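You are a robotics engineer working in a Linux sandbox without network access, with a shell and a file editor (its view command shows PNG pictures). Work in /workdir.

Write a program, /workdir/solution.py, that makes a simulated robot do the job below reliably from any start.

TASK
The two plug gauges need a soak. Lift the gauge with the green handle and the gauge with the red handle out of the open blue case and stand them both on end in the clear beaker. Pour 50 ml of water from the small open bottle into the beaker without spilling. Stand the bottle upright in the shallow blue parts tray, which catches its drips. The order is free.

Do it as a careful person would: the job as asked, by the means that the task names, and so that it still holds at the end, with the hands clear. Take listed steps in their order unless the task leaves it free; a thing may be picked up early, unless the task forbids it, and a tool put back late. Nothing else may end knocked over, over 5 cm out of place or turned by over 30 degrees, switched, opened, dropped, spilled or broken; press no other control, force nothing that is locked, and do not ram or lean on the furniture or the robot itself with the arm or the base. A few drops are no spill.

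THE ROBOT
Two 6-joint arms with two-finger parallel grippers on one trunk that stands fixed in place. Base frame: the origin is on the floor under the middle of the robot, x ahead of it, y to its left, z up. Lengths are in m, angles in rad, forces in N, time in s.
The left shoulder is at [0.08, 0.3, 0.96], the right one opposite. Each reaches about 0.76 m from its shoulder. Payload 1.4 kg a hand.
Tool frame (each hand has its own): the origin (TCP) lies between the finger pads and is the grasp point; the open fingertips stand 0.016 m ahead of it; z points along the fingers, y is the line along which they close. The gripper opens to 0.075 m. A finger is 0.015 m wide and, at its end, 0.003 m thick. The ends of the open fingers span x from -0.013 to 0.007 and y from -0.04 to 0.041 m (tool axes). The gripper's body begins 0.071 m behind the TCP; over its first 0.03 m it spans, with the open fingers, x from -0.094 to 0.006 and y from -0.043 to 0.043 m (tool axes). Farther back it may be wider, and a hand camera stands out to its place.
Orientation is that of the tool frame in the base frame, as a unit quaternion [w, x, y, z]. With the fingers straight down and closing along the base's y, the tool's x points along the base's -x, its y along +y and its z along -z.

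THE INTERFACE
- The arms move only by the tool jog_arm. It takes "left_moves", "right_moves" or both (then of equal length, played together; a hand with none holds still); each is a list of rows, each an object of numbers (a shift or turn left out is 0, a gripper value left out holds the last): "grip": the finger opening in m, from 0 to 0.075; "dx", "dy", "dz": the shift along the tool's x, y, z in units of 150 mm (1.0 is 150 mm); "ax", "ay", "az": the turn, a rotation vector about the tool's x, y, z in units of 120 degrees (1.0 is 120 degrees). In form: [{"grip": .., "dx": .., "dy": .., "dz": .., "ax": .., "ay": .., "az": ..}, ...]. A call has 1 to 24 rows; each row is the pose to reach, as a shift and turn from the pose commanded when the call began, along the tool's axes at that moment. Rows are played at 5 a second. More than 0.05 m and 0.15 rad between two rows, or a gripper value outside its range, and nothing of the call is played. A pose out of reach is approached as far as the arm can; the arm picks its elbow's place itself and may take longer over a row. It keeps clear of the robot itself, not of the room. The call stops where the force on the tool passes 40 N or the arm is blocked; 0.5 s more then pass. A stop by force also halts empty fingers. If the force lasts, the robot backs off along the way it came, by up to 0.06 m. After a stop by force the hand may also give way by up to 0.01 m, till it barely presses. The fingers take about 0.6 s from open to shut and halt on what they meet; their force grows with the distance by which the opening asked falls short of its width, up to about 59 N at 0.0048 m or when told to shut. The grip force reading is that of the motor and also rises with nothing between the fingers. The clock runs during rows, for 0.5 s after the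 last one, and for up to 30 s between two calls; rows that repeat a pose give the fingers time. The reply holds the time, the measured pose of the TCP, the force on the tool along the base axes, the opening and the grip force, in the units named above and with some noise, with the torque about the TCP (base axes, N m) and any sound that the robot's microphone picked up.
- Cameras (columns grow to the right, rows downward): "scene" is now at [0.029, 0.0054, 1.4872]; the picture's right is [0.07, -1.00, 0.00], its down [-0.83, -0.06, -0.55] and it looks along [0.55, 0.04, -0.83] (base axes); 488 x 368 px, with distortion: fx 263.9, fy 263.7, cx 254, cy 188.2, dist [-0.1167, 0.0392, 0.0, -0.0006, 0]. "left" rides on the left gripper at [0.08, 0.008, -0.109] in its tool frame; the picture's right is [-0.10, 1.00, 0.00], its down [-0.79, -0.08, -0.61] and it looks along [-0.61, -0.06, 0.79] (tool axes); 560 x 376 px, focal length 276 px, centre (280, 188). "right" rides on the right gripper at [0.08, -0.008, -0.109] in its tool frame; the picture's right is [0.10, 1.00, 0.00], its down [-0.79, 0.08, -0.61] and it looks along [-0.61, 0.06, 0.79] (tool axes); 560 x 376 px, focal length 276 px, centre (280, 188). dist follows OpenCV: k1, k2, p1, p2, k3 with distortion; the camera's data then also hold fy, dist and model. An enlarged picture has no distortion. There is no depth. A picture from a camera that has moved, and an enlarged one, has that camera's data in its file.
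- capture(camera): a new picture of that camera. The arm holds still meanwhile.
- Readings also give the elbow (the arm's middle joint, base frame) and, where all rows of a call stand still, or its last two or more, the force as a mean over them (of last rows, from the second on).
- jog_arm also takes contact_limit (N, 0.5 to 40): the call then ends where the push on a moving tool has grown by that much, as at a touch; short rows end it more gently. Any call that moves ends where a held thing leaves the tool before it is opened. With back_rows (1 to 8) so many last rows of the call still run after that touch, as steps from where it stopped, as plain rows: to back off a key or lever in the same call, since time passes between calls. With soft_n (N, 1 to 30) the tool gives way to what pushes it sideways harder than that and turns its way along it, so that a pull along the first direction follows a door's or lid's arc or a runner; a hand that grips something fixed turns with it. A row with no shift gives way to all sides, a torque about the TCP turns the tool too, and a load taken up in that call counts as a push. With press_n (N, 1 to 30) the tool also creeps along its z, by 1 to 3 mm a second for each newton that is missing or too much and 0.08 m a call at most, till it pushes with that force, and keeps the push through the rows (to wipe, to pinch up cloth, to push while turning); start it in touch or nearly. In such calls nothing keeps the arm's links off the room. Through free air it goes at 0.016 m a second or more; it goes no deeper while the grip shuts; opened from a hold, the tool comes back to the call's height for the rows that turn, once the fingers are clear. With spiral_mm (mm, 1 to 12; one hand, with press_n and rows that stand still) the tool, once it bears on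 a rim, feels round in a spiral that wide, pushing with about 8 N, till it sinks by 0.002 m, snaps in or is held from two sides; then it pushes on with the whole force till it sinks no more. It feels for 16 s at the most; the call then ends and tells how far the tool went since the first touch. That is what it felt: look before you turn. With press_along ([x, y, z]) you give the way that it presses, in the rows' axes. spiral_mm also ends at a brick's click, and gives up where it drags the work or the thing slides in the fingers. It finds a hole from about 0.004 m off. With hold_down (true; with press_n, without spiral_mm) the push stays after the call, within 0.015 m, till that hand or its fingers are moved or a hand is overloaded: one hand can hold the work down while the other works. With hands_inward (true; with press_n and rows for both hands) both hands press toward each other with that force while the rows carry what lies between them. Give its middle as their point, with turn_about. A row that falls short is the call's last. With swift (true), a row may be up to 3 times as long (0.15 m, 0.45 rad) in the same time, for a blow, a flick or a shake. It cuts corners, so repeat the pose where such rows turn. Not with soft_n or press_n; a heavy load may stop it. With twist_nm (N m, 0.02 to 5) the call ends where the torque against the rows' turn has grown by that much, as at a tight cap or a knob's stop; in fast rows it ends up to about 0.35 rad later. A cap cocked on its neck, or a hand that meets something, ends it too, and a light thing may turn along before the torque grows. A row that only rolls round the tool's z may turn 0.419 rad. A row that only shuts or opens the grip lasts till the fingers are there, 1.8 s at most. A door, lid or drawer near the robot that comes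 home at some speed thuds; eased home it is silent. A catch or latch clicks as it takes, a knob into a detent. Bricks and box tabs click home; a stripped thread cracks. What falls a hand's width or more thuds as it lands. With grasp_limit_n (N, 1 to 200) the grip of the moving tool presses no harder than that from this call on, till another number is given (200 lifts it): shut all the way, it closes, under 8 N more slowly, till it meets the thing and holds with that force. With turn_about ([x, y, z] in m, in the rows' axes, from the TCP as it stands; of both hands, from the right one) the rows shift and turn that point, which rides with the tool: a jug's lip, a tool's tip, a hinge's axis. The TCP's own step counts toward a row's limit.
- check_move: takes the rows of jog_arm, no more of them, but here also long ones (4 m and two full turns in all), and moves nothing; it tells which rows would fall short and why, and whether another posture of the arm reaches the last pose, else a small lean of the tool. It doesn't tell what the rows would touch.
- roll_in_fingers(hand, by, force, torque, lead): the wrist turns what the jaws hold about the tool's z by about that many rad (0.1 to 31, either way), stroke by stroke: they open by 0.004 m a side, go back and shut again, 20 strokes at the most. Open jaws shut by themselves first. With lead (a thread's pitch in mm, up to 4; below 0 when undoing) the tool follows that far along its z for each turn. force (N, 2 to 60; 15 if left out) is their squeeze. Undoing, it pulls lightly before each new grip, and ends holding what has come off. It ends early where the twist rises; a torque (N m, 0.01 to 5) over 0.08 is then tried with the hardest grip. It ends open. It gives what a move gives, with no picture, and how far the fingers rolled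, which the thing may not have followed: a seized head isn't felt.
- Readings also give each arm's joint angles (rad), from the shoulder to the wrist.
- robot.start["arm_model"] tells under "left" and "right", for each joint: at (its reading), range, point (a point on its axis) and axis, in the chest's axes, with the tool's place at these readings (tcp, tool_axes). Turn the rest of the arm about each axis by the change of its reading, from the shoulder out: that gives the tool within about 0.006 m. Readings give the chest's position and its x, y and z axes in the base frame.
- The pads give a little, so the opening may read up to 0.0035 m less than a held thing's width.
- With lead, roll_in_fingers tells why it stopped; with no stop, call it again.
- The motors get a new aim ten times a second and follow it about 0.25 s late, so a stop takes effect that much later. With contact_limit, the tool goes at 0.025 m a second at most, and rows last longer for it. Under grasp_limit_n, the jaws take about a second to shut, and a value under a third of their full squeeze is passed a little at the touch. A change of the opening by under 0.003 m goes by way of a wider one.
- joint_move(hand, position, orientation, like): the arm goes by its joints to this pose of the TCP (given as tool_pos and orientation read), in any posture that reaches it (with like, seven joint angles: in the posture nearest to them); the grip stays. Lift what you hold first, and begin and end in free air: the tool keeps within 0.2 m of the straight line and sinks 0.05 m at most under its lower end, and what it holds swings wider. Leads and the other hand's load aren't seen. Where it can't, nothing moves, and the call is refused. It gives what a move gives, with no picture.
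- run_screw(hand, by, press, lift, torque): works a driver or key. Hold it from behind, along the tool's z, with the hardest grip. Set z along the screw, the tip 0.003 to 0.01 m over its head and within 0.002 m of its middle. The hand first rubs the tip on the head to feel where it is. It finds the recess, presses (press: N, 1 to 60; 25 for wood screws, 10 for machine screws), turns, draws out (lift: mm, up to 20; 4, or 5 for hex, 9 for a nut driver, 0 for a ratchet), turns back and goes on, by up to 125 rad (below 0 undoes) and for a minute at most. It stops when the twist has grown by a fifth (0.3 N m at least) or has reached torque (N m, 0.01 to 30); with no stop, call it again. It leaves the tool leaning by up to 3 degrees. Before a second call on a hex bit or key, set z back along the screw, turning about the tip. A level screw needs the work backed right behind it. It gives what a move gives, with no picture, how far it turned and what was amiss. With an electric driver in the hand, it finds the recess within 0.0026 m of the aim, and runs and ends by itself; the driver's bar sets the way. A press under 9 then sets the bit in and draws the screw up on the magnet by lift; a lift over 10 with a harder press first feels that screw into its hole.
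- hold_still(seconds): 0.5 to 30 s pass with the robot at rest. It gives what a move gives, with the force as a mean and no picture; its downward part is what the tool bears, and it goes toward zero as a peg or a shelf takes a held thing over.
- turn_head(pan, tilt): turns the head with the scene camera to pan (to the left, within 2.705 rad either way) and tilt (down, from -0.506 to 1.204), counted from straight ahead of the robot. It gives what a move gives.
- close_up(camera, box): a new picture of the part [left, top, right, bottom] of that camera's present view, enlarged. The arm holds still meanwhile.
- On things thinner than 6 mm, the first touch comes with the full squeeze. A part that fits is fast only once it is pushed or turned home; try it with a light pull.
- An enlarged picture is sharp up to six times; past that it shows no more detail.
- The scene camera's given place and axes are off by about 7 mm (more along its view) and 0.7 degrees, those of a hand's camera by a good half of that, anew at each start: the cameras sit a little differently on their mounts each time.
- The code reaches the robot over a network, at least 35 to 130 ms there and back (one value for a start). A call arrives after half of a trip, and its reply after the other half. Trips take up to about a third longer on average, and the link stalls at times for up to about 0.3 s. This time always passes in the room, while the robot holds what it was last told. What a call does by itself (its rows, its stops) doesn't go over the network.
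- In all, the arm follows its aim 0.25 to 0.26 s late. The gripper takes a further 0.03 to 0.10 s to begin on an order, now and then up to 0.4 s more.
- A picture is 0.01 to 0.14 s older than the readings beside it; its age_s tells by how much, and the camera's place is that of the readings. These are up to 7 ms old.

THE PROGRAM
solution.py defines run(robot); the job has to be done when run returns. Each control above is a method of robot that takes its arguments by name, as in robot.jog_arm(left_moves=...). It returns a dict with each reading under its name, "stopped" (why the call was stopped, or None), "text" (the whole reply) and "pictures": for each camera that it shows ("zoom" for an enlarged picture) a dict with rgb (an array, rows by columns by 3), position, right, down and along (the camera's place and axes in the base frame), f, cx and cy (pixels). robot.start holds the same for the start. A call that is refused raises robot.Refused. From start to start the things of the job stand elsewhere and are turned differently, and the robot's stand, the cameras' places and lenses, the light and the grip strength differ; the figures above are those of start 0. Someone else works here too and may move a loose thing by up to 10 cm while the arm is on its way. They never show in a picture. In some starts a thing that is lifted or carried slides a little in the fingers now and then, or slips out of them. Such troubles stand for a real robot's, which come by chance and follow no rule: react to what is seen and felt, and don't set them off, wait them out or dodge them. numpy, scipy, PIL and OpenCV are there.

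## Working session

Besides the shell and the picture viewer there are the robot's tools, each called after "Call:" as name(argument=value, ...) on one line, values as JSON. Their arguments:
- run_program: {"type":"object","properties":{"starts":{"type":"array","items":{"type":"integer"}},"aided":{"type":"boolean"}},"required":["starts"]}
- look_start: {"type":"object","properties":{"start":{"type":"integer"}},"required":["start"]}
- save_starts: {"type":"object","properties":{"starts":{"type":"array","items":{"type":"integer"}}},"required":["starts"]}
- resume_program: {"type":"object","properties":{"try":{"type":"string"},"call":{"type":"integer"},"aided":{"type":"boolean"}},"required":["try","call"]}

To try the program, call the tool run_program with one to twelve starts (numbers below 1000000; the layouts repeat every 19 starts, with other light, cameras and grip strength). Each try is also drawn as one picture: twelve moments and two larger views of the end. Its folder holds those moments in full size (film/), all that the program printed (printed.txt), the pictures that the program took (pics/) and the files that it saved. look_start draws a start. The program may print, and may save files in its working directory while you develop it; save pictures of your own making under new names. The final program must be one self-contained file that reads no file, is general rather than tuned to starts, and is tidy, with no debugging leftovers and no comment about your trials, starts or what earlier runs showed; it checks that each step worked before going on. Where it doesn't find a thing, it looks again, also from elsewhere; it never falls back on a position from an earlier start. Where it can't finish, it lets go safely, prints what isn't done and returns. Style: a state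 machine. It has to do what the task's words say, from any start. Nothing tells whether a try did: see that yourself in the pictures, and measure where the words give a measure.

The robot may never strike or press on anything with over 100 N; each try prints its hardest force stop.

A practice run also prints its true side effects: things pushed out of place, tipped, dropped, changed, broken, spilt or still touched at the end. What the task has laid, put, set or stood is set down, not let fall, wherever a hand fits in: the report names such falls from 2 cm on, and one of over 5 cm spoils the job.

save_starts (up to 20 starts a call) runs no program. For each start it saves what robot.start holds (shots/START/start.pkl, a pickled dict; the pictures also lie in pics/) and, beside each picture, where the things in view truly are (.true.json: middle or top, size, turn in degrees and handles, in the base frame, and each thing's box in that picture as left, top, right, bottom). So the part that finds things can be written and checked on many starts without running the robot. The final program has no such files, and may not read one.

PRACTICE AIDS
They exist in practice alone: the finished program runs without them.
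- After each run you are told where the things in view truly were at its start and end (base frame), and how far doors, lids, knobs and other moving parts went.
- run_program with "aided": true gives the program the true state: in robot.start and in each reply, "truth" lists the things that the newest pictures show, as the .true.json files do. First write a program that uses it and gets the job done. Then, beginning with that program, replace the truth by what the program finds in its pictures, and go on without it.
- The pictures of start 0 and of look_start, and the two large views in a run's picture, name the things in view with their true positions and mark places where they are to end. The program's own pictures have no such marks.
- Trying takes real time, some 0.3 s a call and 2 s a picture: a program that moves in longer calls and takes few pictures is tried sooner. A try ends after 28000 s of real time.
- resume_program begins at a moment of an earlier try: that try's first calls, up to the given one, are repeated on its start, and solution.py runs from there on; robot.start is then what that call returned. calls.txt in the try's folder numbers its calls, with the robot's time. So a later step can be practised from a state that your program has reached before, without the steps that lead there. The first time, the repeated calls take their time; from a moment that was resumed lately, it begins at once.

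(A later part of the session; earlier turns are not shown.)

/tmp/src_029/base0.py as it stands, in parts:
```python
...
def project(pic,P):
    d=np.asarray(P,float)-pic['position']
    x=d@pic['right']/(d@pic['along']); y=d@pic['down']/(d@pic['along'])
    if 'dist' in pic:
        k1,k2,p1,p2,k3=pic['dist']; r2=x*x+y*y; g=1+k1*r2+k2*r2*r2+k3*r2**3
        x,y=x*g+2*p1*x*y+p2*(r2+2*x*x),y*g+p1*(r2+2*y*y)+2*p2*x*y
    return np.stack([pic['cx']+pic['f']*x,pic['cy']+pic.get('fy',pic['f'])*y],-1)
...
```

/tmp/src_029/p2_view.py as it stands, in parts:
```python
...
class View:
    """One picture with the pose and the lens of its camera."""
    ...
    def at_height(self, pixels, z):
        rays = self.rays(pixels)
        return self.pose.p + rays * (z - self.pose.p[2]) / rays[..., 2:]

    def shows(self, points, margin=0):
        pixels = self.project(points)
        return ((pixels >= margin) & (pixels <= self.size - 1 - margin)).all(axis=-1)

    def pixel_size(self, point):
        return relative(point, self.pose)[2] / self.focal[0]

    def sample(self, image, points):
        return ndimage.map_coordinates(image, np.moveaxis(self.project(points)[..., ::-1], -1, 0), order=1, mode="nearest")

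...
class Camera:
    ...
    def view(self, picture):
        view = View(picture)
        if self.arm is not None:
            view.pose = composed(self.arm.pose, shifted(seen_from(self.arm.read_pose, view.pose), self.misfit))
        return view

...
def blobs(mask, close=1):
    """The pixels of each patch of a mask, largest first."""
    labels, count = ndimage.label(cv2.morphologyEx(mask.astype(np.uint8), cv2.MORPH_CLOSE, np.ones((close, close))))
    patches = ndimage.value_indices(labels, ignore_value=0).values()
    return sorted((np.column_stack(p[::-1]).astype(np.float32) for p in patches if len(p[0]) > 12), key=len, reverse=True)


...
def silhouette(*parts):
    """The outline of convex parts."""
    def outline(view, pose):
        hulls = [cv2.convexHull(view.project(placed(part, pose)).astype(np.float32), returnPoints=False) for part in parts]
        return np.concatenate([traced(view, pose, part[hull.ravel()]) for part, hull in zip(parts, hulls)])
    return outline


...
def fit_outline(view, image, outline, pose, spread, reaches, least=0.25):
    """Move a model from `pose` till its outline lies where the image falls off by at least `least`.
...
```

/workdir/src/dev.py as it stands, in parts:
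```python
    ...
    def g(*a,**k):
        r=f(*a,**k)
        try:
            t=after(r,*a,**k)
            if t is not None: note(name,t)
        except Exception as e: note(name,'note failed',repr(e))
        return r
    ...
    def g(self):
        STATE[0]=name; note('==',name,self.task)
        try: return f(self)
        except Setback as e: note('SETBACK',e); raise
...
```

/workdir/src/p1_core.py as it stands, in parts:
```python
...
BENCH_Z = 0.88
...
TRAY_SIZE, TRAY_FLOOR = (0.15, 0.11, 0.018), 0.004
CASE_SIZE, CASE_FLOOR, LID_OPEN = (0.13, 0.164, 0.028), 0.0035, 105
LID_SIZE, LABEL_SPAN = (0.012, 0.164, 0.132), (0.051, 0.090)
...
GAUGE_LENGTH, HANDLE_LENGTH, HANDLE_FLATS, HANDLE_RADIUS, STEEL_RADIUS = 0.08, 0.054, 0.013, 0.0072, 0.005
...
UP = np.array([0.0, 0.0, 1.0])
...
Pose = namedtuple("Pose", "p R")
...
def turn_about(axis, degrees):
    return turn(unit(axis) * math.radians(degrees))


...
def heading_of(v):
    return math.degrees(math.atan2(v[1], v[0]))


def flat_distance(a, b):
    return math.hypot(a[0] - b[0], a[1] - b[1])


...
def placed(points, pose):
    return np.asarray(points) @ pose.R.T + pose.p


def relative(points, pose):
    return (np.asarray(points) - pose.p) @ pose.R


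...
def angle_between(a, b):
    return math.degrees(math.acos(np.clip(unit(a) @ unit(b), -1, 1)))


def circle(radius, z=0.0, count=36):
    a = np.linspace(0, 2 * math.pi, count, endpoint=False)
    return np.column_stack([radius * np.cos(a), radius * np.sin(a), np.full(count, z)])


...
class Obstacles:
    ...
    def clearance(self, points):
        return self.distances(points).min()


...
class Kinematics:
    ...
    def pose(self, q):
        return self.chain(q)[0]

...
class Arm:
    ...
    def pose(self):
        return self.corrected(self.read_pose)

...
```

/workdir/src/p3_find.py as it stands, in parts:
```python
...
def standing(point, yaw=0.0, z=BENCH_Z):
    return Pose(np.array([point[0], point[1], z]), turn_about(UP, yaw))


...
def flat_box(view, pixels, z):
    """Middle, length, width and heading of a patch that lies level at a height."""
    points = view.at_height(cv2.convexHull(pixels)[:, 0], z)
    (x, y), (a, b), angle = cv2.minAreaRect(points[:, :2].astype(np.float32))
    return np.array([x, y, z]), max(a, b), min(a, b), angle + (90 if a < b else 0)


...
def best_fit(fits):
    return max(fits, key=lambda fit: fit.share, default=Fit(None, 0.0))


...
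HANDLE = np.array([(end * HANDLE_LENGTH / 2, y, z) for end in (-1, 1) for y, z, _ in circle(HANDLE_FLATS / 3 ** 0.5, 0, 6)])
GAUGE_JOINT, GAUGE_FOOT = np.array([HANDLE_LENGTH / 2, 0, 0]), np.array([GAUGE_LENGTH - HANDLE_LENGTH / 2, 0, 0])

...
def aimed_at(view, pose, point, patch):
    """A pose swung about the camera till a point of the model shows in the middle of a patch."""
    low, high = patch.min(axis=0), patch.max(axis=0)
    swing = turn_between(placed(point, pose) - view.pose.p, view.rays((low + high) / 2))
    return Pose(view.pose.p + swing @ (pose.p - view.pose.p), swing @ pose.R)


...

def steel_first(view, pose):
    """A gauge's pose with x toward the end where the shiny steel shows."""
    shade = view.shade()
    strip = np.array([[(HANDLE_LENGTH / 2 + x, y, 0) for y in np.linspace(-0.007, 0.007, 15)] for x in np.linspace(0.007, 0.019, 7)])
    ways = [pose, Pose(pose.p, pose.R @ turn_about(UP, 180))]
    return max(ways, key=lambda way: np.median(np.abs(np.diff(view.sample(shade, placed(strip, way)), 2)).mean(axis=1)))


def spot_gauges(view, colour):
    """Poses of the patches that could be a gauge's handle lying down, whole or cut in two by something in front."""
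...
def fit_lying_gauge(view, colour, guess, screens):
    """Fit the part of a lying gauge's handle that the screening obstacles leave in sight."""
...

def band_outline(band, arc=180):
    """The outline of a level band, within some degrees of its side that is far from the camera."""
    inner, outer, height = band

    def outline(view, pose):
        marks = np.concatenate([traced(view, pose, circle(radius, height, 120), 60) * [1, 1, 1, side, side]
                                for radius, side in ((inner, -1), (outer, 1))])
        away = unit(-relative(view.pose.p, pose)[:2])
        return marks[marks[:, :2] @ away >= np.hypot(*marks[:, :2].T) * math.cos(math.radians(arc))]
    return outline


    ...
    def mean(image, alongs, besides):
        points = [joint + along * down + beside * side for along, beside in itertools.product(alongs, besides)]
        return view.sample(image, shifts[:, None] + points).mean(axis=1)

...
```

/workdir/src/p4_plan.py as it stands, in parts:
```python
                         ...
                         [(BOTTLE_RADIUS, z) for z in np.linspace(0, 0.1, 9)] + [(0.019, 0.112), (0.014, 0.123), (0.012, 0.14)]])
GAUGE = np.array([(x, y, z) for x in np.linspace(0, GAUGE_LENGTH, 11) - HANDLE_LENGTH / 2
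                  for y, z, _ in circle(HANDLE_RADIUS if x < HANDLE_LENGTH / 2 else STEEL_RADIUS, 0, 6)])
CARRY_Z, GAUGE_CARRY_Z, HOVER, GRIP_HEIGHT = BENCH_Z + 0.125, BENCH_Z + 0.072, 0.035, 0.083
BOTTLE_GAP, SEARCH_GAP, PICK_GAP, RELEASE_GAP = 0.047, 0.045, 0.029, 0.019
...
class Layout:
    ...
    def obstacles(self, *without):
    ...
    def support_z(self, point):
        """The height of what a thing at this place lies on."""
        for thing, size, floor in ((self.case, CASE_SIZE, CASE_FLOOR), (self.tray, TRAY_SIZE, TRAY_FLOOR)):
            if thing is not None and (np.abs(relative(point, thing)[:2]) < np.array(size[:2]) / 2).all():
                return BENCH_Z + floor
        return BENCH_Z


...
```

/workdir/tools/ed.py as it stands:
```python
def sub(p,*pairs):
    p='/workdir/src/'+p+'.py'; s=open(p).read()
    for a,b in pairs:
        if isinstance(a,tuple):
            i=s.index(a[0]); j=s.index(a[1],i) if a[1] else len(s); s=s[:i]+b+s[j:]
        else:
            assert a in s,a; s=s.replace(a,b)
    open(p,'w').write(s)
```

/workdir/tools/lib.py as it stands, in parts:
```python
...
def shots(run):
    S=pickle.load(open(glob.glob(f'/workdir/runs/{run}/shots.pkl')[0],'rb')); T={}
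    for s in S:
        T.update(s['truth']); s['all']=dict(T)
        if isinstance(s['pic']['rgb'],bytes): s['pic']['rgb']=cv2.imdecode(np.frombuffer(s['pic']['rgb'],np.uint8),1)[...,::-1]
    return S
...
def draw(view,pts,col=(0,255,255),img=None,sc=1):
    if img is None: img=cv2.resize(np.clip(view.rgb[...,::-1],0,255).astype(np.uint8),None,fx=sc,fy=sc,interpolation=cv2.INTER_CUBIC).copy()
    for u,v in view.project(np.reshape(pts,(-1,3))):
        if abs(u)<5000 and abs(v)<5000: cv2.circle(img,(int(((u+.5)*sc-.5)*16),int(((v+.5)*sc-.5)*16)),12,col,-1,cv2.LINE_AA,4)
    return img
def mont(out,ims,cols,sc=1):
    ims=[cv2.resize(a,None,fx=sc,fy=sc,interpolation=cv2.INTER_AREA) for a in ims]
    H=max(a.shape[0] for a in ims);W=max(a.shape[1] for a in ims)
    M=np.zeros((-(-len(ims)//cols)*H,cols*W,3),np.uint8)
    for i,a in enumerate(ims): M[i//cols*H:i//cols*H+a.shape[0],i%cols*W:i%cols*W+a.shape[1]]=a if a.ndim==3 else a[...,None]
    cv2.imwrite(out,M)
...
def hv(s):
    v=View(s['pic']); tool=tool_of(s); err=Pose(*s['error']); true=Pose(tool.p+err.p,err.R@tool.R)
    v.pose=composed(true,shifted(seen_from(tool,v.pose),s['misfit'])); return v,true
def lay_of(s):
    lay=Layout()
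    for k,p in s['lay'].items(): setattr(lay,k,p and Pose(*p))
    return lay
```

```bash
cd /workdir && sed -n 75,444p src/p1_core.py; cat tools/lib.py
```

```text
def level(degrees):
    """The level unit vector of a heading."""
    return np.array([math.cos(math.radians(degrees)), math.sin(math.radians(degrees)), 0.0])


def heading_of(v):
    return math.degrees(math.atan2(v[1], v[0]))


def flat_distance(a, b):
    return math.hypot(a[0] - b[0], a[1] - b[1])


def pointing(heading, pitch):
    """Tool axes with the fingers along a heading, pitched down, and the hand camera underneath."""
    side = level(heading + 90)
    z = turn_about(side, pitch) @ level(heading)
    return np.column_stack([np.cross(side, z), side, z])


def shifted(pose, shift):
    return Pose(pose.p + shift, pose.R)


def placed(points, pose):
    return np.asarray(points) @ pose.R.T + pose.p


def relative(points, pose):
    return (np.asarray(points) - pose.p) @ pose.R


def composed(frame, pose):
    return Pose(placed(pose.p, frame), frame.R @ pose.R)


def seen_from(frame, pose):
    return Pose(relative(pose.p, frame), frame.R.T @ pose.R)


def angle_between(a, b):
    return math.degrees(math.acos(np.clip(unit(a) @ unit(b), -1, 1)))


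def circle(radius, z=0.0, count=36):
    a = np.linspace(0, 2 * math.pi, count, endpoint=False)
    return np.column_stack([radius * np.cos(a), radius * np.sin(a), np.full(count, z)])


def gripper_points(gap, across=3):
    """Points on the fingers, the body, the wrist and the hand camera, in the tool frame."""
    points = []
    for z in np.linspace(FINGER[0, 0], FINGER[-1, 0], 24):
        edge, thick = (np.interp(-z, -FINGER[:, 0], FINGER[:, k]) for k in (1, 2))
        points += itertools.product(np.linspace(FINGER_BACK, edge, 5), np.linspace(-1, 1, across) * (gap / 2 + thick), [z])
    points += itertools.product(np.linspace(FINGER_BACK, -0.094, 5), (-0.043, 0.043), (-0.071, -0.101))
    for z in np.linspace(-0.1, -0.2, 5):
        points += list(circle(0.034, z, 10) + [-0.044, 0, 0])
    points += itertools.product((0.03, 0.055, 0.08, 0.108), (-0.022, 0.022), (-0.105, -0.135))
    return np.array(points)


def depth_out(beyond):
    """The distance from a body, negative inside it, given how far a point lies beyond each of its square faces."""
    return np.linalg.norm(np.maximum(beyond, 0), axis=-1) + np.minimum(beyond.max(axis=-1), 0)


class Obstacles:
    """Upright cylinders and boxes that a hand has to keep clear of."""

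    def __init__(self):
        self.cylinders, self.boxes = [], []

    def add_cylinder(self, foot, radius, height):
        self.cylinders.append((foot, radius, height))

    def add_box(self, pose, size):
        self.boxes.append((pose, np.array(size) / 2))

    def distances(self, points):
        """The distance of each point from the nearest obstacle, negative inside one."""
        beyond = [np.stack([np.linalg.norm((points - foot)[..., :2], axis=-1) - radius, points[..., 2] - foot[2] - height], -1)
                  for foot, radius, height in self.cylinders]
        beyond += [np.abs(relative(points, pose)) - half for pose, half in self.boxes]
        return np.min([depth_out(d) for d in beyond], axis=0)

    def clearance(self, points):
        return self.distances(points).min()


# -------------------------------------------------------------------------------------------------------------- arms

JOINTS = [0, 1, 3, 4, 5, 6]


class Kinematics:
    """Forward and inverse kinematics of one arm, from the robot's own arm model."""

    MARGIN = np.array([0.05, 0.05, 0.2, 0.05, 0.1, 0.05])
    AMPLE = np.array([0.15, 0.15, 0.85, 0.15, 0.3, 0.15])
    EXACT = 2e-4

    def __init__(self, model, chest):
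        self.zero = np.array(model["at"])[JOINTS]
        self.axes = np.array([unit(model["axis"][j]) for j in JOINTS])
        self.points = np.array(model["point"])[JOINTS] + chest
        self.low, self.high = np.array(model["range"])[JOINTS].T
        self.tool = Pose(np.array(model["tcp"]) + chest, Rotation.from_matrix(np.array(model["tool_axes"]).T).as_matrix())

    def chain(self, q):
        R, t, axes, points = np.eye(3), np.zeros(3), [], []
        for axis, point, angle in zip(self.axes, self.points, q - self.zero):
            axes.append(R @ axis)
            points.append(R @ point + t)
            step = turn(axis * angle)
            t, R = t + R @ (point - step @ point), R @ step
        return Pose(R @ self.tool.p + t, R @ self.tool.R), np.array(axes), np.array(points)

    def pose(self, q):
        return self.chain(q)[0]

    def descend(self, goal, q):
        """From a posture toward a pose. Returns how far the pose is still missed, and the posture."""
        low, high, best = self.low + self.MARGIN, self.high - self.MARGIN, (math.inf, q)
        for _ in range(40):
            pose, axes, points = self.chain(q)
            error = np.r_[goal.p - pose.p, 0.2 * cv2.Rodrigues(goal.R @ pose.R.T)[0].ravel()]
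            miss, last = np.linalg.norm(error), best[0]
            best = (miss, q) if miss < last else best
            if miss < self.EXACT or abs(miss - last) < 1e-5:
                break
            jacobian = np.r_[np.cross(axes, pose.p - points).T, 0.2 * axes.T]
            for _ in range(2):
                step = jacobian.T @ np.linalg.solve(jacobian @ jacobian.T + (1e-5 + 0.02 * miss) * np.eye(6), error)
                jacobian[:, ((q <= low) & (step < 0)) | ((q >= high) & (step > 0))] = 0
            q = np.clip(q + step / max(1, np.abs(step).max() / 0.5), low, high)
        return best

    def steer(self, point, q):
        """A posture changed in its shoulder and elbow alone, so that the tool comes to a point."""
        for _ in range(4):
            pose, axes, points = self.chain(q)
            jacobian = np.cross(axes, pose.p - points).T * [1, 1, 1, 0, 0, 0]
            step = jacobian.T @ np.linalg.solve(jacobian @ jacobian.T + 1e-4 * np.eye(3), point - pose.p)
            q = np.clip(q + step, self.low + self.MARGIN, self.high - self.MARGIN)
        return q

    def solve(self, goal, near=None, within=EXACT):
        """Joint angles for a pose, continuing from `near` if given; None if it is out of reach."""
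        seeds = [near] if near is not None else [np.array([0, 0.4, 1.6, 0.5, 1.57, roll]) for roll in (0, 1.5, -1.5)]
        return next((q for miss, q in (self.descend(goal, seed) for seed in seeds) if miss < within), None)

    def ease(self, *poses):
        """How far the joints stay from their ends over some neighbouring poses: 1 is ample, below 0 is out of reach."""
        q, least = None, 1.0
        for pose in poses:
            q = self.solve(pose, q)
            if q is None:
                return -1.0
            least = min(least, *(np.minimum(q - self.low, self.high - q) - self.MARGIN) / (self.AMPLE - self.MARGIN))
        return least


class Link:
    """The robot, with its newest readings."""

    def __init__(self, robot):
        self.robot, self.readings = robot, robot.start

    def call(self, name, **arguments):
        try:
            reply = getattr(self.robot, name)(**arguments)
        except self.robot.Refused as refusal:
            raise Setback(f"{name} was refused: {refusal}") from refusal
        if "left_tool_pos" in reply:
            self.readings = reply
        return reply

    def wait(self, seconds):
        self.call("hold_still", seconds=seconds)


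class Arm:
    """One arm. It keeps track of the commanded pose and leads each soft joint by its friction and its load."""

    FRICTION = np.array([0.003, 0.010, 0.010, 0.008, 0.006, 0.004])
    MOST_TRIM = 0.045
    RAISE = np.array([0, -1.0, -0.5, 0.3, 0, 0])

    def __init__(self, link, side):
        self.link, self.side = link, side
        self.kinematics = Kinematics(link.robot.start["arm_model"][side], np.array(link.robot.start["chest position"]))
        self.base = self.kinematics.points[0]
        self.camera = Camera(link, side, self)
        self.error = NO_ERROR
        self.resume()

    def resume(self):
        """Take up from where the arm stands."""
        self.aim, self.goal_q = self.read_pose, self.q
        self.trim, self.way = np.zeros(6), np.zeros(6)

    def reading(self, name):
        return self.link.readings[f"{self.side}_{name}"]

    def corrected(self, pose):
        """Where the tool truly is at a reading, as far as `error` is known."""
        return Pose(pose.p + self.error.p, self.error.R @ pose.R)

    def as_read(self, pose):
        return Pose(pose.p - self.error.p, self.error.R.T @ pose.R)

    @property
    def read_pose(self):
        w, x, y, z = self.reading("orientation")
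        return Pose(np.array(self.reading("tool_pos")), Rotation.from_quat([x, y, z, w]).as_matrix())

    @property
    def pose(self):
        return self.corrected(self.read_pose)

    @property
    def goal(self):
        return self.corrected(self.kinematics.pose(self.goal_q))

    @property
    def q(self):
        return np.array(self.reading("joint angles"))[JOINTS]

    @property
    def gap(self):
        return self.reading("finger_gap")

    def bearing(self, point):
        return heading_of(point - self.base)

    def ease(self, *poses):
        return self.kinematics.ease(*map(self.as_read, poses))

    def limbs(self, q):
        """Points round the upper arm and round the forearm in a posture."""
        shoulder, elbow, wrist = self.kinematics.chain(q)[2][1:4]
        return [np.concatenate([end + circle(radius, 0, 12) @ turn_between(UP, b - a).T for end in (a, b)])
                for a, b, radius in ((shoulder, elbow, 0.05), (elbow, wrist, 0.03))]

    def learn_error(self, point, way, true_point, true_way):
        """Correct the readings, by which a point and a direction that are tied to the tool seem to be elsewhere."""
        swing, tool = turn_between(way, true_way), self.pose.p
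        self.error = Pose(self.error.p + true_point + swing @ (tool - point) - tool, swing @ self.error.R)

    def play(self, postures, grip=None):
        """Send joint postures as rows, one row each."""
        kin = self.kinematics
        for first in range(0, len(postures), 24):
            rows = []
            for q in postures[first:first + 24]:
                self.way = np.clip(self.way + (q - self.goal_q) / 0.003, -1, 1)
                self.goal_q = q
                aim = kin.pose(np.clip(q + self.FRICTION * self.way + self.trim, kin.low + 0.02, kin.high - 0.02))
                move = np.r_[relative(aim.p, self.aim) / 0.15, turn_vector(self.aim.R.T @ aim.R) / math.radians(120)]
                rows.append(dict(zip(("dx", "dy", "dz", "ax", "ay", "az"), move.tolist())))
                if grip is not None:
                    rows[-1]["grip"] = grip
            try:
                reply = self.link.call("jog_arm", **{f"{self.side}_moves": rows})
                if reply["stopped"] or "out of reach" in reply["text"]:
                    raise Setback(f"the {self.side} arm stopped short: {reply['stopped'] or 'out of reach'}")
            except Setback:
                self.resume()
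                raise
            self.aim = aim

    def move(self, *poses, step=0.025, swing=0.08, grip=None):
        """Go through the poses in straight lines, by at most `step` and `swing` a row."""
        start, q, postures = self.goal, self.goal_q, []
        for end in poses:
            rotation = turn_vector(start.R.T @ end.R)
            count = math.ceil(max(np.linalg.norm(end.p - start.p) / step, np.linalg.norm(rotation) / swing, 1))
            for part in np.arange(1, count + 1) / count:
                pose = Pose(start.p + (end.p - start.p) * part, start.R @ turn(rotation * part))
                q = self.kinematics.solve(self.as_read(pose), q, within=0.01)
                if q is None:
                    raise Setback(f"a pose is out of the {self.side} arm's reach")
                postures.append(q)
            start = end
        self.play(postures, grip)

    def arcs(self, end):
        """Ever higher swings by the joints to a posture."""
        kin, share = self.kinematics, np.linspace(0, 1, 120)
        for height in (0, 0.1, 0.2, 0.35, 0.5):
            way = self.goal_q + np.outer(share, end - self.goal_q) + np.outer(np.sin(math.pi * share), height * self.RAISE)
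            yield np.clip(way, kin.low + kin.MARGIN, kin.high - kin.MARGIN)

    def low_ways(self, end, turn_first):
        """Ever higher ways to a posture on which the tool keeps over the straight line and turns at one end of it."""
        kin, share = self.kinematics, np.linspace(0, 1, 120)
        start, goal = kin.pose(self.goal_q).p, kin.pose(end).p
        shift, twist = ((0.6, 1), (0, 0.7)) if turn_first else ((0, 0.35), (0.3, 1))
        swing = self.goal_q + np.outer(np.interp(share, twist, (0, 1)), end - self.goal_q)
        for slope, hump in ((1, 0), (0.85, 0), (0.7, 0.012), (0.6, 0.025), (0.4, 0.04)):
            climb = (0, slope) if goal[2] > start[2] else (1 - slope, 1)
            points = np.column_stack([np.interp(share, *axis) for axis in zip((shift, shift, climb), zip(start, goal))])
            points[:, 2] += np.interp(share, (0, 0.08, 0.85, 1), (0, hump, hump, 0))
            yield [kin.steer(point, q) for point, q in zip(points, swing)]

    def travel(self, goal, obstacles, load=(), grip=None, turn_first=False):
        """Go by the joints to a pose, as high as the obstacles call for. A load goes slowly, low and straight if it can."""
        kin = self.kinematics
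        end = kin.solve(self.as_read(goal))
        if end is None:
            raise Setback(f"a pose is out of the {self.side} arm's reach")
        body, tried = np.array([*gripper_points(max(self.gap, grip or 0)), *load]), []
        ways, step, leeway = self.arcs(end), 0.03, 0
        if len(load):
            ways, step, leeway = itertools.chain(self.low_ways(end, turn_first), ways), 0.02, 0.012
        for way in ways:
            poses = [kin.pose(q) for q in (*way[::4], end)]
            room = np.array([obstacles.clearance(placed(body, pose) + leeway * UP) for pose in poses])
            wanted = [room[k] + 0.15 * np.linalg.norm([pose.p - poses[k].p for pose in poses], axis=1) for k in (0, -1)]
            tried.append(((room - np.min(wanted, axis=0).clip(max=0.035)).min(), way))
            if tried[-1][0] > -0.004:
                break
        way = max(tried, key=lambda option: option[0])[1]
        poses = [kin.pose(q) for q in way]
        rows = np.cumsum([0] + [max(np.linalg.norm(b.p - a.p) / step, np.linalg.norm(turn_vector(a.R.T @ b.R)) / 0.1)
                                for a, b in zip(poses, poses[1:])])
        self.play([way[min(np.searchsorted(rows, row), len(way) - 1)]
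                   for row in np.linspace(0, rows[-1], math.ceil(rows[-1]) + 2)[1:]], grip)

    def rise(self, z):
        """Go straight up to a height, or as far as the arm reaches."""
        start = self.goal
        for lift in np.arange(z - start.p[2], 0.005, -0.02):
            if self.kinematics.solve(self.as_read(shifted(start, lift * UP)), self.goal_q) is not None:
                return self.move(shifted(start, lift * UP))

    def settle(self, within=0.002):
        """Trim the joints till the tool stands at its goal. Only for use in free air."""
        for _ in range(3):
            goal, pose = self.goal, self.pose
            if np.linalg.norm(goal.p - pose.p) < within and np.linalg.norm(turn_vector(goal.R.T @ pose.R)) < 8 * within:
                return
            short = self.goal_q - self.q
            short[np.abs(short) < 0.002] = 0
            self.trim = np.clip(self.trim + short, -self.MOST_TRIM, self.MOST_TRIM)
            self.way = np.where(short == 0, self.way, np.sign(short))
            self.play([self.goal_q])

    def creep(self, *poses):
        """Go slowly through the poses; each leg makes up for the lag that the leg before it ended with."""
        for pose in poses:
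            self.move(shifted(pose, np.clip(self.goal.p - self.pose.p, -0.015, 0.015)), step=0.005)

    def lower_till_touch(self, depth, step=0.003):
        """Feel down by at most `depth`; the tool has touched where it stops following. Returns whether it has."""
        heights, lag = [self.pose.p[2]] * 2, self.pose.p[2] - self.goal.p[2]
        for _ in range(math.ceil(depth / step)):
            self.move(shifted(self.goal, -step * UP), step=step)
            heights.append(self.pose.p[2])
            behind = heights[-1] - self.goal.p[2] - lag
            if behind > 0.014 or behind > 0.0065 and heights[-3] - heights[-1] < 0.7 * step:
                return True
        return False

    def set_gap(self, gap):
        self.link.call("jog_arm", **{f"{self.side}_moves": [{"grip": gap}]})

    def squeeze(self, force):
        self.link.call("jog_arm", **{f"{self.side}_moves": [{"grip": 0}] * 3}, grasp_limit_n=force)
import sys,glob,pickle,json,os,time
def _load(*parts):
    src=''.join(open(f'/workdir/src/{p}.py').read() for p in parts)
    exec(compile(src,'parts','exec'),globals())
_load(*[os.path.basename(f)[:-3] for f in sorted(glob.glob('/workdir/src/p[0-9]_*.py'))])
np.set_printoptions(precision=4,suppress=True,linewidth=200)
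def start_shot(k):
    s=pickle.load(open(f'/workdir/shots/{k}/start.pkl','rb'))
    t=json.load(open(glob.glob(f'/workdir/shots/{k}/pics/*scene*.true.json')[0]))
    return s,{x['name']:x for x in t['things']}
def shots(run):
    S=pickle.load(open(glob.glob(f'/workdir/runs/{run}/shots.pkl')[0],'rb')); T={}
    for s in S:
        T.update(s['truth']); s['all']=dict(T)
        if isinstance(s['pic']['rgb'],bytes): s['pic']['rgb']=cv2.imdecode(np.frombuffer(s['pic']['rgb'],np.uint8),1)[...,::-1]
    return S
def foot(T,n): return np.array([*T[n]['centre'][:2],0.88])
def tool_of(s):
    r=s['read']; c=s['cam']; w,x,y,z=r[c+'_orientation']
    return Pose(np.array(r[c+'_tool_pos']),Rotation.from_quat([x,y,z,w]).as_matrix())
def draw(view,pts,col=(0,255,255),img=None,sc=1):
    if img is None: img=cv2.resize(np.clip(view.rgb[...,::-1],0,255).astype(np.uint8),None,fx=sc,fy=sc,interpolation=cv2.INTER_CUBIC).copy()
    for u,v in view.project(np.reshape(pts,(-1,3))):
        if abs(u)<5000 and abs(v)<5000: cv2.circle(img,(int(((u+.5)*sc-.5)*16),int(((v+.5)*sc-.5)*16)),12,col,-1,cv2.LINE_AA,4)
    return img
def mont(out,ims,cols,sc=1):
    ims=[cv2.resize(a,None,fx=sc,fy=sc,interpolation=cv2.INTER_AREA) for a in ims]
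    H=max(a.shape[0] for a in ims);W=max(a.shape[1] for a in ims)
    M=np.zeros((-(-len(ims)//cols)*H,cols*W,3),np.uint8)
    for i,a in enumerate(ims): M[i//cols*H:i//cols*H+a.shape[0],i%cols*W:i%cols*W+a.shape[1]]=a if a.ndim==3 else a[...,None]
    cv2.imwrite(out,M)
def edges_of(view,image,outline,pose,reach,least):
    points,normals=np.hsplit(outline(view,pose),[3]); W=placed(points,pose); px=view.project(W)
    st=np.arange(-reach-3,reach+3.1,.25); s=px[:,None]+normals[:,None]*st[:,None]
    val=ndimage.map_coordinates(image,[s[...,1],s[...,0]],order=1,mode='nearest')
    f=-14*ndimage.gaussian_filter1d(val,4,axis=1,order=1,mode='nearest'); f[:,abs(st)>reach]=0
    b=np.argmax(f*(1-.4*abs(st)/reach),1); ok=(f.max(1)>least)&view.shows(W,2)
    return W[ok],normals[ok],(px+normals*st[b][:,None])[ok]
def beaker_axis(T):
    b=T['sample beaker']; return foot(T,'sample beaker')-0.002*level(b['yaw']+180)
def pnp(view,T,init=None,use='KBTCG'):
    import copy
    r,g,b=cv2.split(np.log(cv2.GaussianBlur(view.rgb,(0,0),.6)+8)); tint=np.clip(np.minimum((g-r)/.12-.35,(b-g)/.05+2.5),0,1)
    C=foot(T,'red plug gauge')+[.028,0,0] if 'blue gauge case' not in T else foot(T,'blue gauge case')
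    M=[]
    if 'K' in use: M+=[(-view.shade(),band_outline(FOOT_RING),standing(beaker_axis(T)),.1)]
    if 'B' in use: M+=[(view.paint('label'),label_outline,standing(foot(T,'small water bottle')),.3)]
    if 'T' in use and 'blue parts tray' in T: M+=[(tint,silhouette(TRAY),standing(foot(T,'blue parts tray'),T['blue parts tray']['yaw']),.3)]
    if 'C' in use: M+=[(view.paint('case'),silhouette(corners(CASE_SIZE,CASE_BOX)),standing(C),.3)]
    if 'G' in use: M+=[(view.paint(c),silhouette(HANDLE),Pose(np.array(T[c+' plug gauge']['centre'])+[0,.012,0],turn_about(UP,-90)),.3) for c in('red','green')]
    M=[m for m in M if relative(m[2].p,view.pose)[2]>0.08]
    v=copy.copy(view); p0=view.pose; x=np.zeros(6) if init is None else np.r_[0,0,0,init]
    def setp(x): v.pose=Pose(p0.p+x[:3],turn(x[3:])@p0.R)
    for reach in (14,8,5,3,2):
        setp(x); E=[edges_of(v,im,o,p,reach,l) for im,o,p,l in M]; W,N,P=(np.concatenate(e) for e in zip(*E))
        def res(x): setp(x); return np.r_[((v.project(W)-P)*N).sum(1)/max(reach/4,.7),x[:3]/.02]
        x=least_squares(res,x,loss='cauchy',x_scale=.01).x
    r=res(x); return v,x,(abs(r)<2).sum(),np.concatenate([placed(o(v,p)[:,:3],p) for im,o,p,l in M])
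class FakeRobot:
    Refused=RuntimeError
    def __init__(s,start): s.start=start
def fake(k):
    s,T=start_shot(k); link=Link(FakeRobot(s)); lay=Layout()
    if k==3: T['blue parts tray']['yaw']=T['blue parts tray']['yaw']
    lay.case=standing(foot(T,'red plug gauge')+[.028,0,0]); lay.beaker=standing(foot(T,'sample beaker')); lay.bottle=standing(foot(T,'small water bottle')); lay.tray=standing(foot(T,'blue parts tray'),T['blue parts tray']['yaw'])
    return s,T,Arm(link,'left'),Arm(link,'right'),lay
def hp(R): return f"{heading_of(R[:,2]):.0f}/{-math.degrees(math.asin(R[2,2])):.0f}"
def hv(s):
    v=View(s['pic']); tool=tool_of(s); err=Pose(*s['error']); true=Pose(tool.p+err.p,err.R@tool.R)
    v.pose=composed(true,shifted(seen_from(tool,v.pose),s['misfit'])); return v,true
def lay_of(s):
    lay=Layout()
    for k,p in s['lay'].items(): setattr(lay,k,p and Pose(*p))
    return lay
```

```bash
cd /workdir && cp -r src /tmp/src_030 && cat > /tmp/e1.py <<'EOF'
exec(open('/workdir/tools/ed.py').read())
sub('p3_find',
('''def steel_first(view, pose):
    """A gauge's pose with x toward the end where the shiny steel shows."""
    shade = view.shade()
    strip = np.array([[(HANDLE_LENGTH / 2 + x, y, 0) for y in np.linspace(-0.007, 0.007, 15)] for x in np.linspace(0.007, 0.019, 7)])
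    ways = [pose, Pose(pose.p, pose.R @ turn_about(UP, 180))]
    return max(ways, key=lambda way: np.median(np.abs(np.diff(view.sample(shade, placed(strip, way)), 2)).mean(axis=1)))
''','''def both_ways(gauge):
    return gauge, Pose(gauge.p, gauge.R @ turn_about(UP, 180))


def steel_shows(view, gauge):
    """Whether the streaks of the shiny steel show at the end where a pose has it, rather than at the other."""
    strip = np.stack(np.meshgrid(np.linspace(0.007, 0.019, 7), np.linspace(-0.007, 0.007, 15), [0]), axis=-1)[:, :, 0]
    shades = [view.sample(view.shade(), placed(GAUGE_JOINT + strip, way)) for way in both_ways(gauge)]
    here, there = (np.median(np.abs(np.diff(shade, 2, axis=0)).mean(axis=0)) for shade in shades)
    return here > there


def pitched(heading, pitch):
    """A gauge's axes with its steel toward a heading and raised by a pitch."""
    return turn_about(UP, heading) @ turn_about([0, -1, 0], pitch)


def pitch_of(gauge):
    return 90 - angle_between(gauge.R[:, 0], UP)


def rested(view, gauge, pitch, base):
    """A gauge that shows along the same line in a view from above, but has a pitch and its lowest point at a height."""
    normal = np.cross(gauge.p - view.pose.p, gauge.R[:, 0])
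    swing = math.acos(np.clip(-normal[2] * math.tan(math.radians(pitch)) / math.hypot(*normal[:2]), -1, 1))
    R = pitched(heading_of(normal) + math.degrees(swing), pitch)
    return Pose(view.at_height(view.project(gauge.p), base - (GAUGE @ R.T)[:, 2].min()), R)
'''),
('''GAUGE_JOINT, GAUGE_FOOT =''','''GAUGE = np.array([(x, y, z) for x in np.linspace(0, GAUGE_LENGTH, 11) - HANDLE_LENGTH / 2
                  for y, z, _ in circle(HANDLE_RADIUS if x < HANDLE_LENGTH / 2 else STEEL_RADIUS, 0, 6)])
GAUGE_JOINT, GAUGE_FOOT ='''),
('''def band_outline(band''','''def off_rim(case, gauge):
    """How far a gauge is from lying on the rim of the case."""
    x, y, z = np.abs(relative(placed(np.linspace(-GAUGE_JOINT, GAUGE_FOOT, 60), gauge), case)).T
    beside = np.maximum(x - CASE_SIZE[0] / 2, y - CASE_SIZE[1] / 2) + CASE_WALL / 2
    return np.hypot(beside, z - CASE_SIZE[2] - HANDLE_FLATS / 2).min()


def rim_rests(view, flat, case, base):
    """The poses that look like that of a flat gauge, but lean on the case's rim or lie on top of it."""
    kinds = [[(sign * pitch, base) for pitch in range(12, 42, 2)] for sign in (1, -1)] + [[(0, BENCH_Z + CASE_SIZE[2])]]
    poses = [min((rested(view, way, *rest) for rest in kind), key=lambda pose: off_rim(case, pose))
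             for way in both_ways(flat) for kind in kinds]
    return [pose for pose in poses if off_rim(case, pose) < 0.008]


def band_outline(band'''))
sub('p4_plan',
('''GAUGE = np.array([(x, y, z) for x in np.linspace(0, GAUGE_LENGTH, 11) - HANDLE_LENGTH / 2
                  for y, z, _ in circle(HANDLE_RADIUS if x < HANDLE_LENGTH / 2 else STEEL_RADIUS, 0, 6)])
''',''))
sub('p1_core',
('''CASE_SIZE, CASE_FLOOR, LID_OPEN = (0.13, 0.164, 0.028), 0.0035, 105''','''CASE_SIZE, CASE_WALL, CASE_FLOOR, LID_OPEN = (0.13, 0.164, 0.028), 0.005, 0.0035, 105'''))
EOF
python /tmp/e1.py && cat > /tmp/t1.py <<'EOF'
exec(open('/workdir/tools/lib.py').read())
seen=set()
for run in sorted(glob.glob('/workdir/runs/'+sys.argv[1])):
    S=shots(os.path.basename(run))
    for i,s in enumerate(S):
        if s['tag']!='seek_gauge' or not s['zoom']: continue
        v=View(s['pic']); lay=lay_of(s); scr=lay.obstacles('bench','beaker','tray')
        for c in('red','green'):
            t=s['truth'].get(c+' plug gauge')
            if not t or not v.shows(np.array(t['centre']),90): continue
            key=(run,c,tuple(np.round(t['centre'],3)))
            if key in seen: continue
            seen.add(key)
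            gs=spot_gauges(v,c)
            if not gs: continue
            base=lay.support_z(gs[0].p)
            f=best_fit(fit_lying_gauge(v,c,standing(p.p,heading_of(p.R[:,0]),base+.0065),scr) for p in gs)
            rests=[fit_lying_gauge(v,c,r,scr) for r in rim_rests(v,f.pose,lay.case,base)]
            if not rests and t['centre'][2]<.893: continue
            fl=[w for w in both_ways(f.pose) if steel_shows(v,w)][0]
            cut=scr.clearance(placed(np.linspace(-GAUGE_JOINT,GAUGE_FOOT,60),fl))
            print(os.path.basename(run),i,c,'z',t['centre'][2],'tilt',t['tilt'],f'flat {f.share:.2f} cut {cut*1000:.1f} |',' | '.join(f"{pitch_of(r.pose):.0f} z{placed([.013,0,0],r.pose)[2]:.3f} s{r.share:.2f} off{1000*off_rim(lay.case,r.pose):.1f}" for r in rests if steel_shows(v,r.pose)))
EOF
python /tmp/t1.py '030_*'
```

```text
030_start1 52 red z 0.89 tilt 90 flat 0.78 cut 2.6 | 20 z0.903 s0.47 off0.4 | 0 z0.914 s0.47 off0.4
030_start1 64 red z 0.903 tilt 145 flat 0.51 cut -2.0 | 20 z0.903 s0.47 off0.3 | 0 z0.914 s0.46 off0.4
030_start1 110 green z 0.886 tilt 90 flat 0.89 cut 5.0 | 
030_start1 111 red z 0.903 tilt 145 flat 0.50 cut -2.3 | 20 z0.903 s0.47 off0.6 | 0 z0.914 s0.38 off0.3
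030_start1 121 green z 0.89 tilt 30 flat 0.82 cut 20.3 | 20 z0.903 s0.62 off4.0 | 0 z0.914 s0.52 off4.2
030_start1 122 red z 0.903 tilt 145 flat 0.60 cut -2.1 | 20 z0.903 s0.51 off0.9 | 0 z0.914 s0.42 off0.3
030_start1 131 green z 0.89 tilt 30 flat 0.63 cut 18.1 | 20 z0.903 s0.60 off1.9 | 0 z0.914 s0.53 off1.3
030_start1 132 red z 0.902 tilt 146 flat 0.60 cut -2.3 | 20 z0.901 s0.51 off1.7 | 0 z0.914 s0.39 off0.3
030_start15 9 red z 0.89 tilt 30 flat 0.89 cut 32.0 | 
030_start15 9 green z 0.89 tilt 30 flat 0.89 cut 36.8 | 
030_start15 20 red z 0.89 tilt 30 flat 0.89 cut 34.2 | 
030_start15 20 green z 0.89 tilt 30 flat 0.89 cut 36.9 | 
030_start15 31 green z 0.89 tilt 30 flat 0.90 cut 36.0 | 
030_start15 42 green z 0.89 tilt 30 flat 0.89 cut 36.5 | 
030_start15 76 red z 0.89 tilt 30 flat 0.85 cut 18.9 | 0 z0.914 s0.74 off5.1
030_start15 76 green z 0.89 tilt 30 flat 0.86 cut 33.2 | 
030_start15 87 red z 0.89 tilt 30 flat 0.97 cut 2.8 | 18 z0.901 s0.91 off6.3 | 0 z0.914 s0.64 off0.3
030_start15 87 green z 0.89 tilt 30 flat 0.71 cut 33.2 | 
030_start16 9 red z 0.89 tilt 30 flat 0.89 cut 31.2 | 
030_start16 9 green z 0.89 tilt 30 flat 0.99 cut 36.6 | 
030_start16 20 red z 0.89 tilt 30 flat 0.82 cut 11.5 | 24 z0.906 s0.64 off0.4 | -40 z0.923 s0.49 off3.7 | 0 z0.914 s0.56 off0.3
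030_start16 20 green z 0.89 tilt 30 flat 0.99 cut 36.5 | 
030_start16 31 red z 0.89 tilt 90 flat 0.79 cut 13.4 | 18 z0.902 s0.66 off4.6 | 0 z0.914 s0.56 off0.9
030_start16 31 green z 0.89 tilt 30 flat 0.99 cut 21.8 | 
030_start16 43 green z 0.89 tilt 30 flat 0.99 cut 21.7 | 
030_start16 54 red z 0.914 tilt 90 flat 0.60 cut 1.5 | 0 z0.914 s0.71 off0.3 | 40 z0.917 s0.42 off4.1
030_start16 54 green z 0.89 tilt 30 flat 0.99 cut 22.0 | 
030_start16 101 green z 0.89 tilt 30 flat 0.83 cut 5.5 | -20 z0.898 s0.88 off7.0 | 0 z0.914 s0.45 off0.5 | 26 z0.899 s0.83 off0.7
030_start3 70 red z 0.89 tilt 90 flat 0.58 cut 6.5 | 34 z0.907 s0.31 off0.5 | -38 z0.913 s0.42 off1.0 | 0 z0.914 s0.34 off0.3
030_start3 79 red z 0.89 tilt 90 flat 0.89 cut 6.5 | 40 z0.916 s0.42 off6.7 | -22 z0.903 s0.56 off6.3 | 0 z0.914 s0.52 off4.0
030_start6 9 red z 0.89 tilt 30 flat 0.89 cut 30.4 | 
030_start6 9 green z 0.89 tilt 30 flat 0.97 cut 36.9 | 
030_start6 20 red z 0.89 tilt 30 flat 0.89 cut 2.3 | -20 z0.902 s0.73 off0.6 | 0 z0.914 s0.74 off0.4
030_start6 20 green z 0.89 tilt 30 flat 0.99 cut 37.0 | 
030_start6 30 red z 0.903 tilt 90 flat 0.72 cut -1.9 | 40 z0.900 s0.35 off1.2 | 22 z0.904 s0.67 off1.2 | 0 z0.914 s0.61 off0.3
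030_start6 41 red z 0.903 tilt 90 flat 0.70 cut -2.2 | 40 z0.908 s0.33 off1.7 | 20 z0.903 s0.66 off1.0 | 0 z0.914 s0.61 off0.3
030_start6 41 green z 0.89 tilt 30 flat 0.99 cut 36.8 | 
030_start6 52 red z 0.903 tilt 90 flat 0.71 cut 1.8 | -28 z0.905 s0.50 off0.9 | 0 z0.914 s0.56 off0.3 | -36 z0.905 s0.35 off1.2
030_start6 52 green z 0.89 tilt 30 flat 0.99 cut 36.8 | 
030_start6 85 red z 0.89 tilt 90 flat 0.50 cut 19.4 | 0 z0.914 s0.46 off1.4
030_start6 85 green z 0.89 tilt 30 flat 0.99 cut 35.6 | 
030_start6 96 red z 0.886 tilt 30 flat 0.91 cut 11.0 | 22 z0.901 s0.97 off1.5 | 0 z0.914 s0.90 off0.3
030_start6 97 green z 0.89 tilt 30 flat 0.99 cut 35.3 | 
030_start7 31 red z 0.902 tilt 146 flat 0.67 cut -2.4 | 20 z0.903 s0.68 off1.2 | -22 z0.901 s0.55 off2.4 | 0 z0.914 s0.57 off0.3
030_start7 49 red z 0.902 tilt 146 flat 0.66 cut -2.3 | 18 z0.902 s0.66 off1.3 | -22 z0.901 s0.55 off2.1 | 0 z0.914 s0.57 off0.3
030_start7 72 red z 0.903 tilt 145 flat 0.75 cut 19.3 | 0 z0.914 s0.66 off1.2 | 22 z0.900 s0.88 off1.0
```

```bash
cd /workdir && cp /tmp/src_030/p3_find.py /tmp/src_030/p4_plan.py /tmp/src_030/p1_core.py src/ && cat > /tmp/t2.py <<'EOF'
exec(open('/workdir/tools/lib.py').read())
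def pitched(heading, pitch): return turn_about(UP, heading) @ turn_about([0, -1, 0], pitch)
def pitch_of(g): return 90 - angle_between(g.R[:, 0], UP)
rows=[]
for run in sorted(sum((glob.glob('/workdir/runs/'+a) for a in sys.argv[1:]),[])):
    S=shots(os.path.basename(run))
    for i,s in enumerate(S):
        if s['tag']!='grip_gauge' or s['cam']!='right' or s['hg']: continue
        v,tool=hv(s); c=s['colour']; t=s['all'].get(c+' plug gauge'); lay=lay_of(s)
        paint=v.paint(c); z=lay.support_z(t['centre'])+.0065; g=np.r_[t['centre'][:2],z]; size=v.pixel_size(g); out=[]
        for patch in blobs(paint>.5,3):
            m,l,w,yaw=flat_box(v,patch,z)
            if 2e-4<len(patch)*size**2<3e-3 and flat_distance(m,g)<.08:
                for p in (0,22,-22):
                    pose=aimed_at(v,Pose(m+abs(p)*.0005*UP,pitched(yaw,p)),np.zeros(3),patch)
                    out.append(fit_outline(v,paint,silhouette(HANDLE),pose,(.015,.015,.015,.2,.2 if p else .04,.1),(14,8,4,3)))
                break
        if not out: continue
        rows.append((t['centre'][2],[(f.share,pitch_of(f.pose),(f.pose.p[2]-z)*1000) for f in out]))
        if t['centre'][2]>.893 or out[0].share<.7 or max(out[1].share,out[2].share)>out[0].share+.1:
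            print(os.path.basename(run),i,c,'z',t['centre'][2],' | '.join('s%.2f p%.0f z%.0f'%r for r in rows[-1][1]))
F=np.array([r[1] for r in rows if r[0]<.893 and r[1][0][0]>.6])
print(len(F),'flat: share',np.percentile(F[:,0,0],[0,5,50]),'z',np.percentile(F[:,0,2],[0,5,50,95,100]))
B=np.array([f[1+np.argmax(f[1:,0])] for f in F]); print('free pitch',np.percentile(abs(B[:,1]),[50,90,95,99,100]),'gain',np.percentile(B[:,0]-F[:,0,0],[50,90,99,100]))
EOF
python /tmp/t2.py '030_*' '029_*'
```

```text
029_start52 134 green z 0.89 s0.50 p1 z0 | s0.64 p11 z-11 | s0.74 p-17 z-16
029_start53 218 red z 0.886 s0.64 p-4 z-10 | s0.64 p-5 z-7 | s0.64 p-8 z-4
030_start1 67 red z 0.903 s0.57 p-3 z-19 | s0.66 p-22 z-19 | s0.68 p-33 z-3
030_start1 76 red z 0.903 s0.61 p-4 z-17 | s0.65 p-19 z-14 | s0.80 p-23 z-15
030_start1 85 red z 0.903 s0.47 p-3 z-16 | s0.49 p-11 z-13 | s0.62 p-25 z-23
030_start1 94 red z 0.903 s0.60 p-3 z-20 | s0.71 p-25 z-16 | s0.70 p-31 z-4
030_start16 57 red z 0.914 s0.93 p0 z24 | s0.91 p1 z24 | s0.91 p-10 z22
030_start16 66 red z 0.914 s0.95 p-0 z25 | s0.95 p-0 z25 | s1.00 p-9 z22
030_start16 75 red z 0.914 s0.96 p0 z24 | s0.97 p1 z24 | s1.00 p-10 z22
030_start16 84 red z 0.914 s0.99 p1 z22 | s1.00 p2 z22 | s0.97 p-9 z20
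030_start6 33 red z 0.903 s0.94 p-10 z-23 | s0.93 p-18 z-12 | s0.91 p-22 z-4
030_start6 34 red z 0.903 s0.89 p0 z-37 | s0.89 p3 z-40 | s0.89 p-18 z-4
030_start6 35 red z 0.903 s0.80 p-3 z-24 | s0.81 p-12 z-12 | s0.82 p-30 z25
030_start6 44 red z 0.903 s0.75 p-2 z-14 | s0.64 p1 z-1 | s0.69 p-16 z8
030_start6 45 red z 0.903 s0.91 p-1 z-43 | s0.56 p21 z-20 | s0.89 p-17 z-11
030_start6 46 red z 0.903 s0.91 p-1 z-44 | s0.70 p6 z-9 | s0.88 p-12 z-24
030_start6 55 red z 0.902 s0.72 p-1 z-4 | s0.88 p-28 z2 | s0.94 p-39 z5
030_start6 56 red z 0.902 s0.93 p-3 z17 | s0.91 p-12 z10 | s0.96 p-27 z12
030_start7 34 red z 0.902 s0.66 p-4 z-9 | s0.59 p-8 z-2 | s0.74 p-22 z9
030_start7 43 red z 0.902 s0.71 p-2 z-4 | s0.57 p-2 z-0 | s0.82 p-23 z-3
030_start7 52 red z 0.902 s0.61 p-2 z7 | s0.64 p-11 z8 | s0.93 p-22 z4
030_start7 53 red z 0.902 s0.65 p-1 z-12 | s0.60 p4 z-9 | s0.85 p-14 z-17
030_start7 54 red z 0.902 s0.76 p-1 z-21 | s0.65 p7 z-15 | s0.89 p-15 z-14
030_start7 75 red z 0.903 s0.62 p-2 z5 | s0.65 p-8 z8 | s0.89 p-21 z7
030_start7 76 red z 0.903 s0.64 p0 z-23 | s0.54 p10 z-23 | s0.88 p-17 z-24
030_start7 85 red z 0.903 s0.69 p-2 z5 | s0.68 p-7 z9 | s0.85 p-22 z4
030_start7 86 red z 0.903 s0.60 p0 z-22 | s0.54 p11 z-22 | s0.80 p-19 z-19
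030_start7 95 red z 0.903 s0.65 p-2 z2 | s0.62 p1 z4 | s0.86 p-24 z5
030_start7 96 red z 0.903 s0.61 p-0 z-25 | s0.44 p12 z-24 | s0.81 p-17 z-27
030_start7 97 red z 0.903 s0.60 p-3 z-8 | s0.61 p-7 z-6 | s0.78 p-24 z1
175 flat: share [0.6375 0.85   0.9625] z [-25.0509 -14.5512   0.7321  10.2197  13.3278]
free pitch [ 8.276  14.2337 16.9484 29.0369 35.7577] gain [0.0125 0.0375 0.069  0.1   ]
```

```bash
cd /workdir && python /tmp/e1.py && cat > /tmp/t3.py <<'EOF'
exec(open('/workdir/tools/lib.py').read())
ims=[]
for run,i,c in (('030_start1',64,'red'),('030_start6',30,'red'),('030_start7',31,'red'),('030_start16',54,'red')):
    s=shots(run)[i]; v=View(s['pic']); lay=lay_of(s); scr=lay.obstacles('bench','beaker','tray')
    gs=spot_gauges(v,c); base=lay.support_z(gs[0].p)
    f=best_fit(fit_lying_gauge(v,c,standing(p.p,heading_of(p.R[:,0]),base+.0065),scr) for p in gs)
    rests=[fit_lying_gauge(v,c,r,scr) for r in rim_rests(v,f.pose,lay.case,base)]
    r=best_fit(r for r in rests if steel_shows(v,r.pose))
    img=draw(v,placed(silhouette(HANDLE)(v,r.pose)[:,:3],r.pose),sc=3); img=draw(v,placed(silhouette(HANDLE)(v,f.pose)[:,:3],f.pose),(0,255,0),img,3)
    u,w=(v.project(r.pose.p)*3).astype(int); u=min(u,1464-330); ims.append(img[w-180:w+180,u-330:u+330]); ims.append(cv2.resize((v.paint(c)*255).astype(np.uint8),None,fx=3,fy=3)[w-180:w+180,u-330:u+330])
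    print(r.share,f.share,s['truth'][c+' plug gauge'], placed([.013,0,0],r.pose),heading_of(r.pose.R[:,0]))
mont('/workdir/view/a.png',ims,2)
EOF
python /tmp/t3.py
```

```text
0.475 0.5125 {'name': 'red plug gauge', 'centre': [0.48, -0.205, 0.903], 'size': [0.013, 0.08, 0.015], 'yaw': -26.0, 'tilt': 145, 'foot_top_z': [0.881, 0.926]} [ 0.4705 -0.2042  0.9032] -128.24471583320297
0.6728139203587954 0.724568837309472 {'name': 'red plug gauge', 'centre': [0.47, -0.199, 0.903], 'size': [0.013, 0.08, 0.015], 'yaw': 93.0, 'tilt': 90, 'foot_top_z': [0.884, 0.923]} [ 0.4729 -0.1997  0.904 ] -88.74923752721445
0.6833333333333333 0.6666666666666666 {'name': 'red plug gauge', 'centre': [0.472, -0.194, 0.902], 'size': [0.013, 0.08, 0.015], 'yaw': -1.0, 'tilt': 146, 'foot_top_z': [0.881, 0.924]} [ 0.483  -0.192   0.9029] -104.26334309038494
0.7125 0.6047431568147635 {'name': 'red plug gauge', 'centre': [0.558, -0.285, 0.914], 'size': [0.013, 0.08, 0.015], 'yaw': 61.0, 'tilt': 90, 'foot_top_z': [0.908, 0.921]} [ 0.5795 -0.2709  0.9142] 59.86362932319629
```

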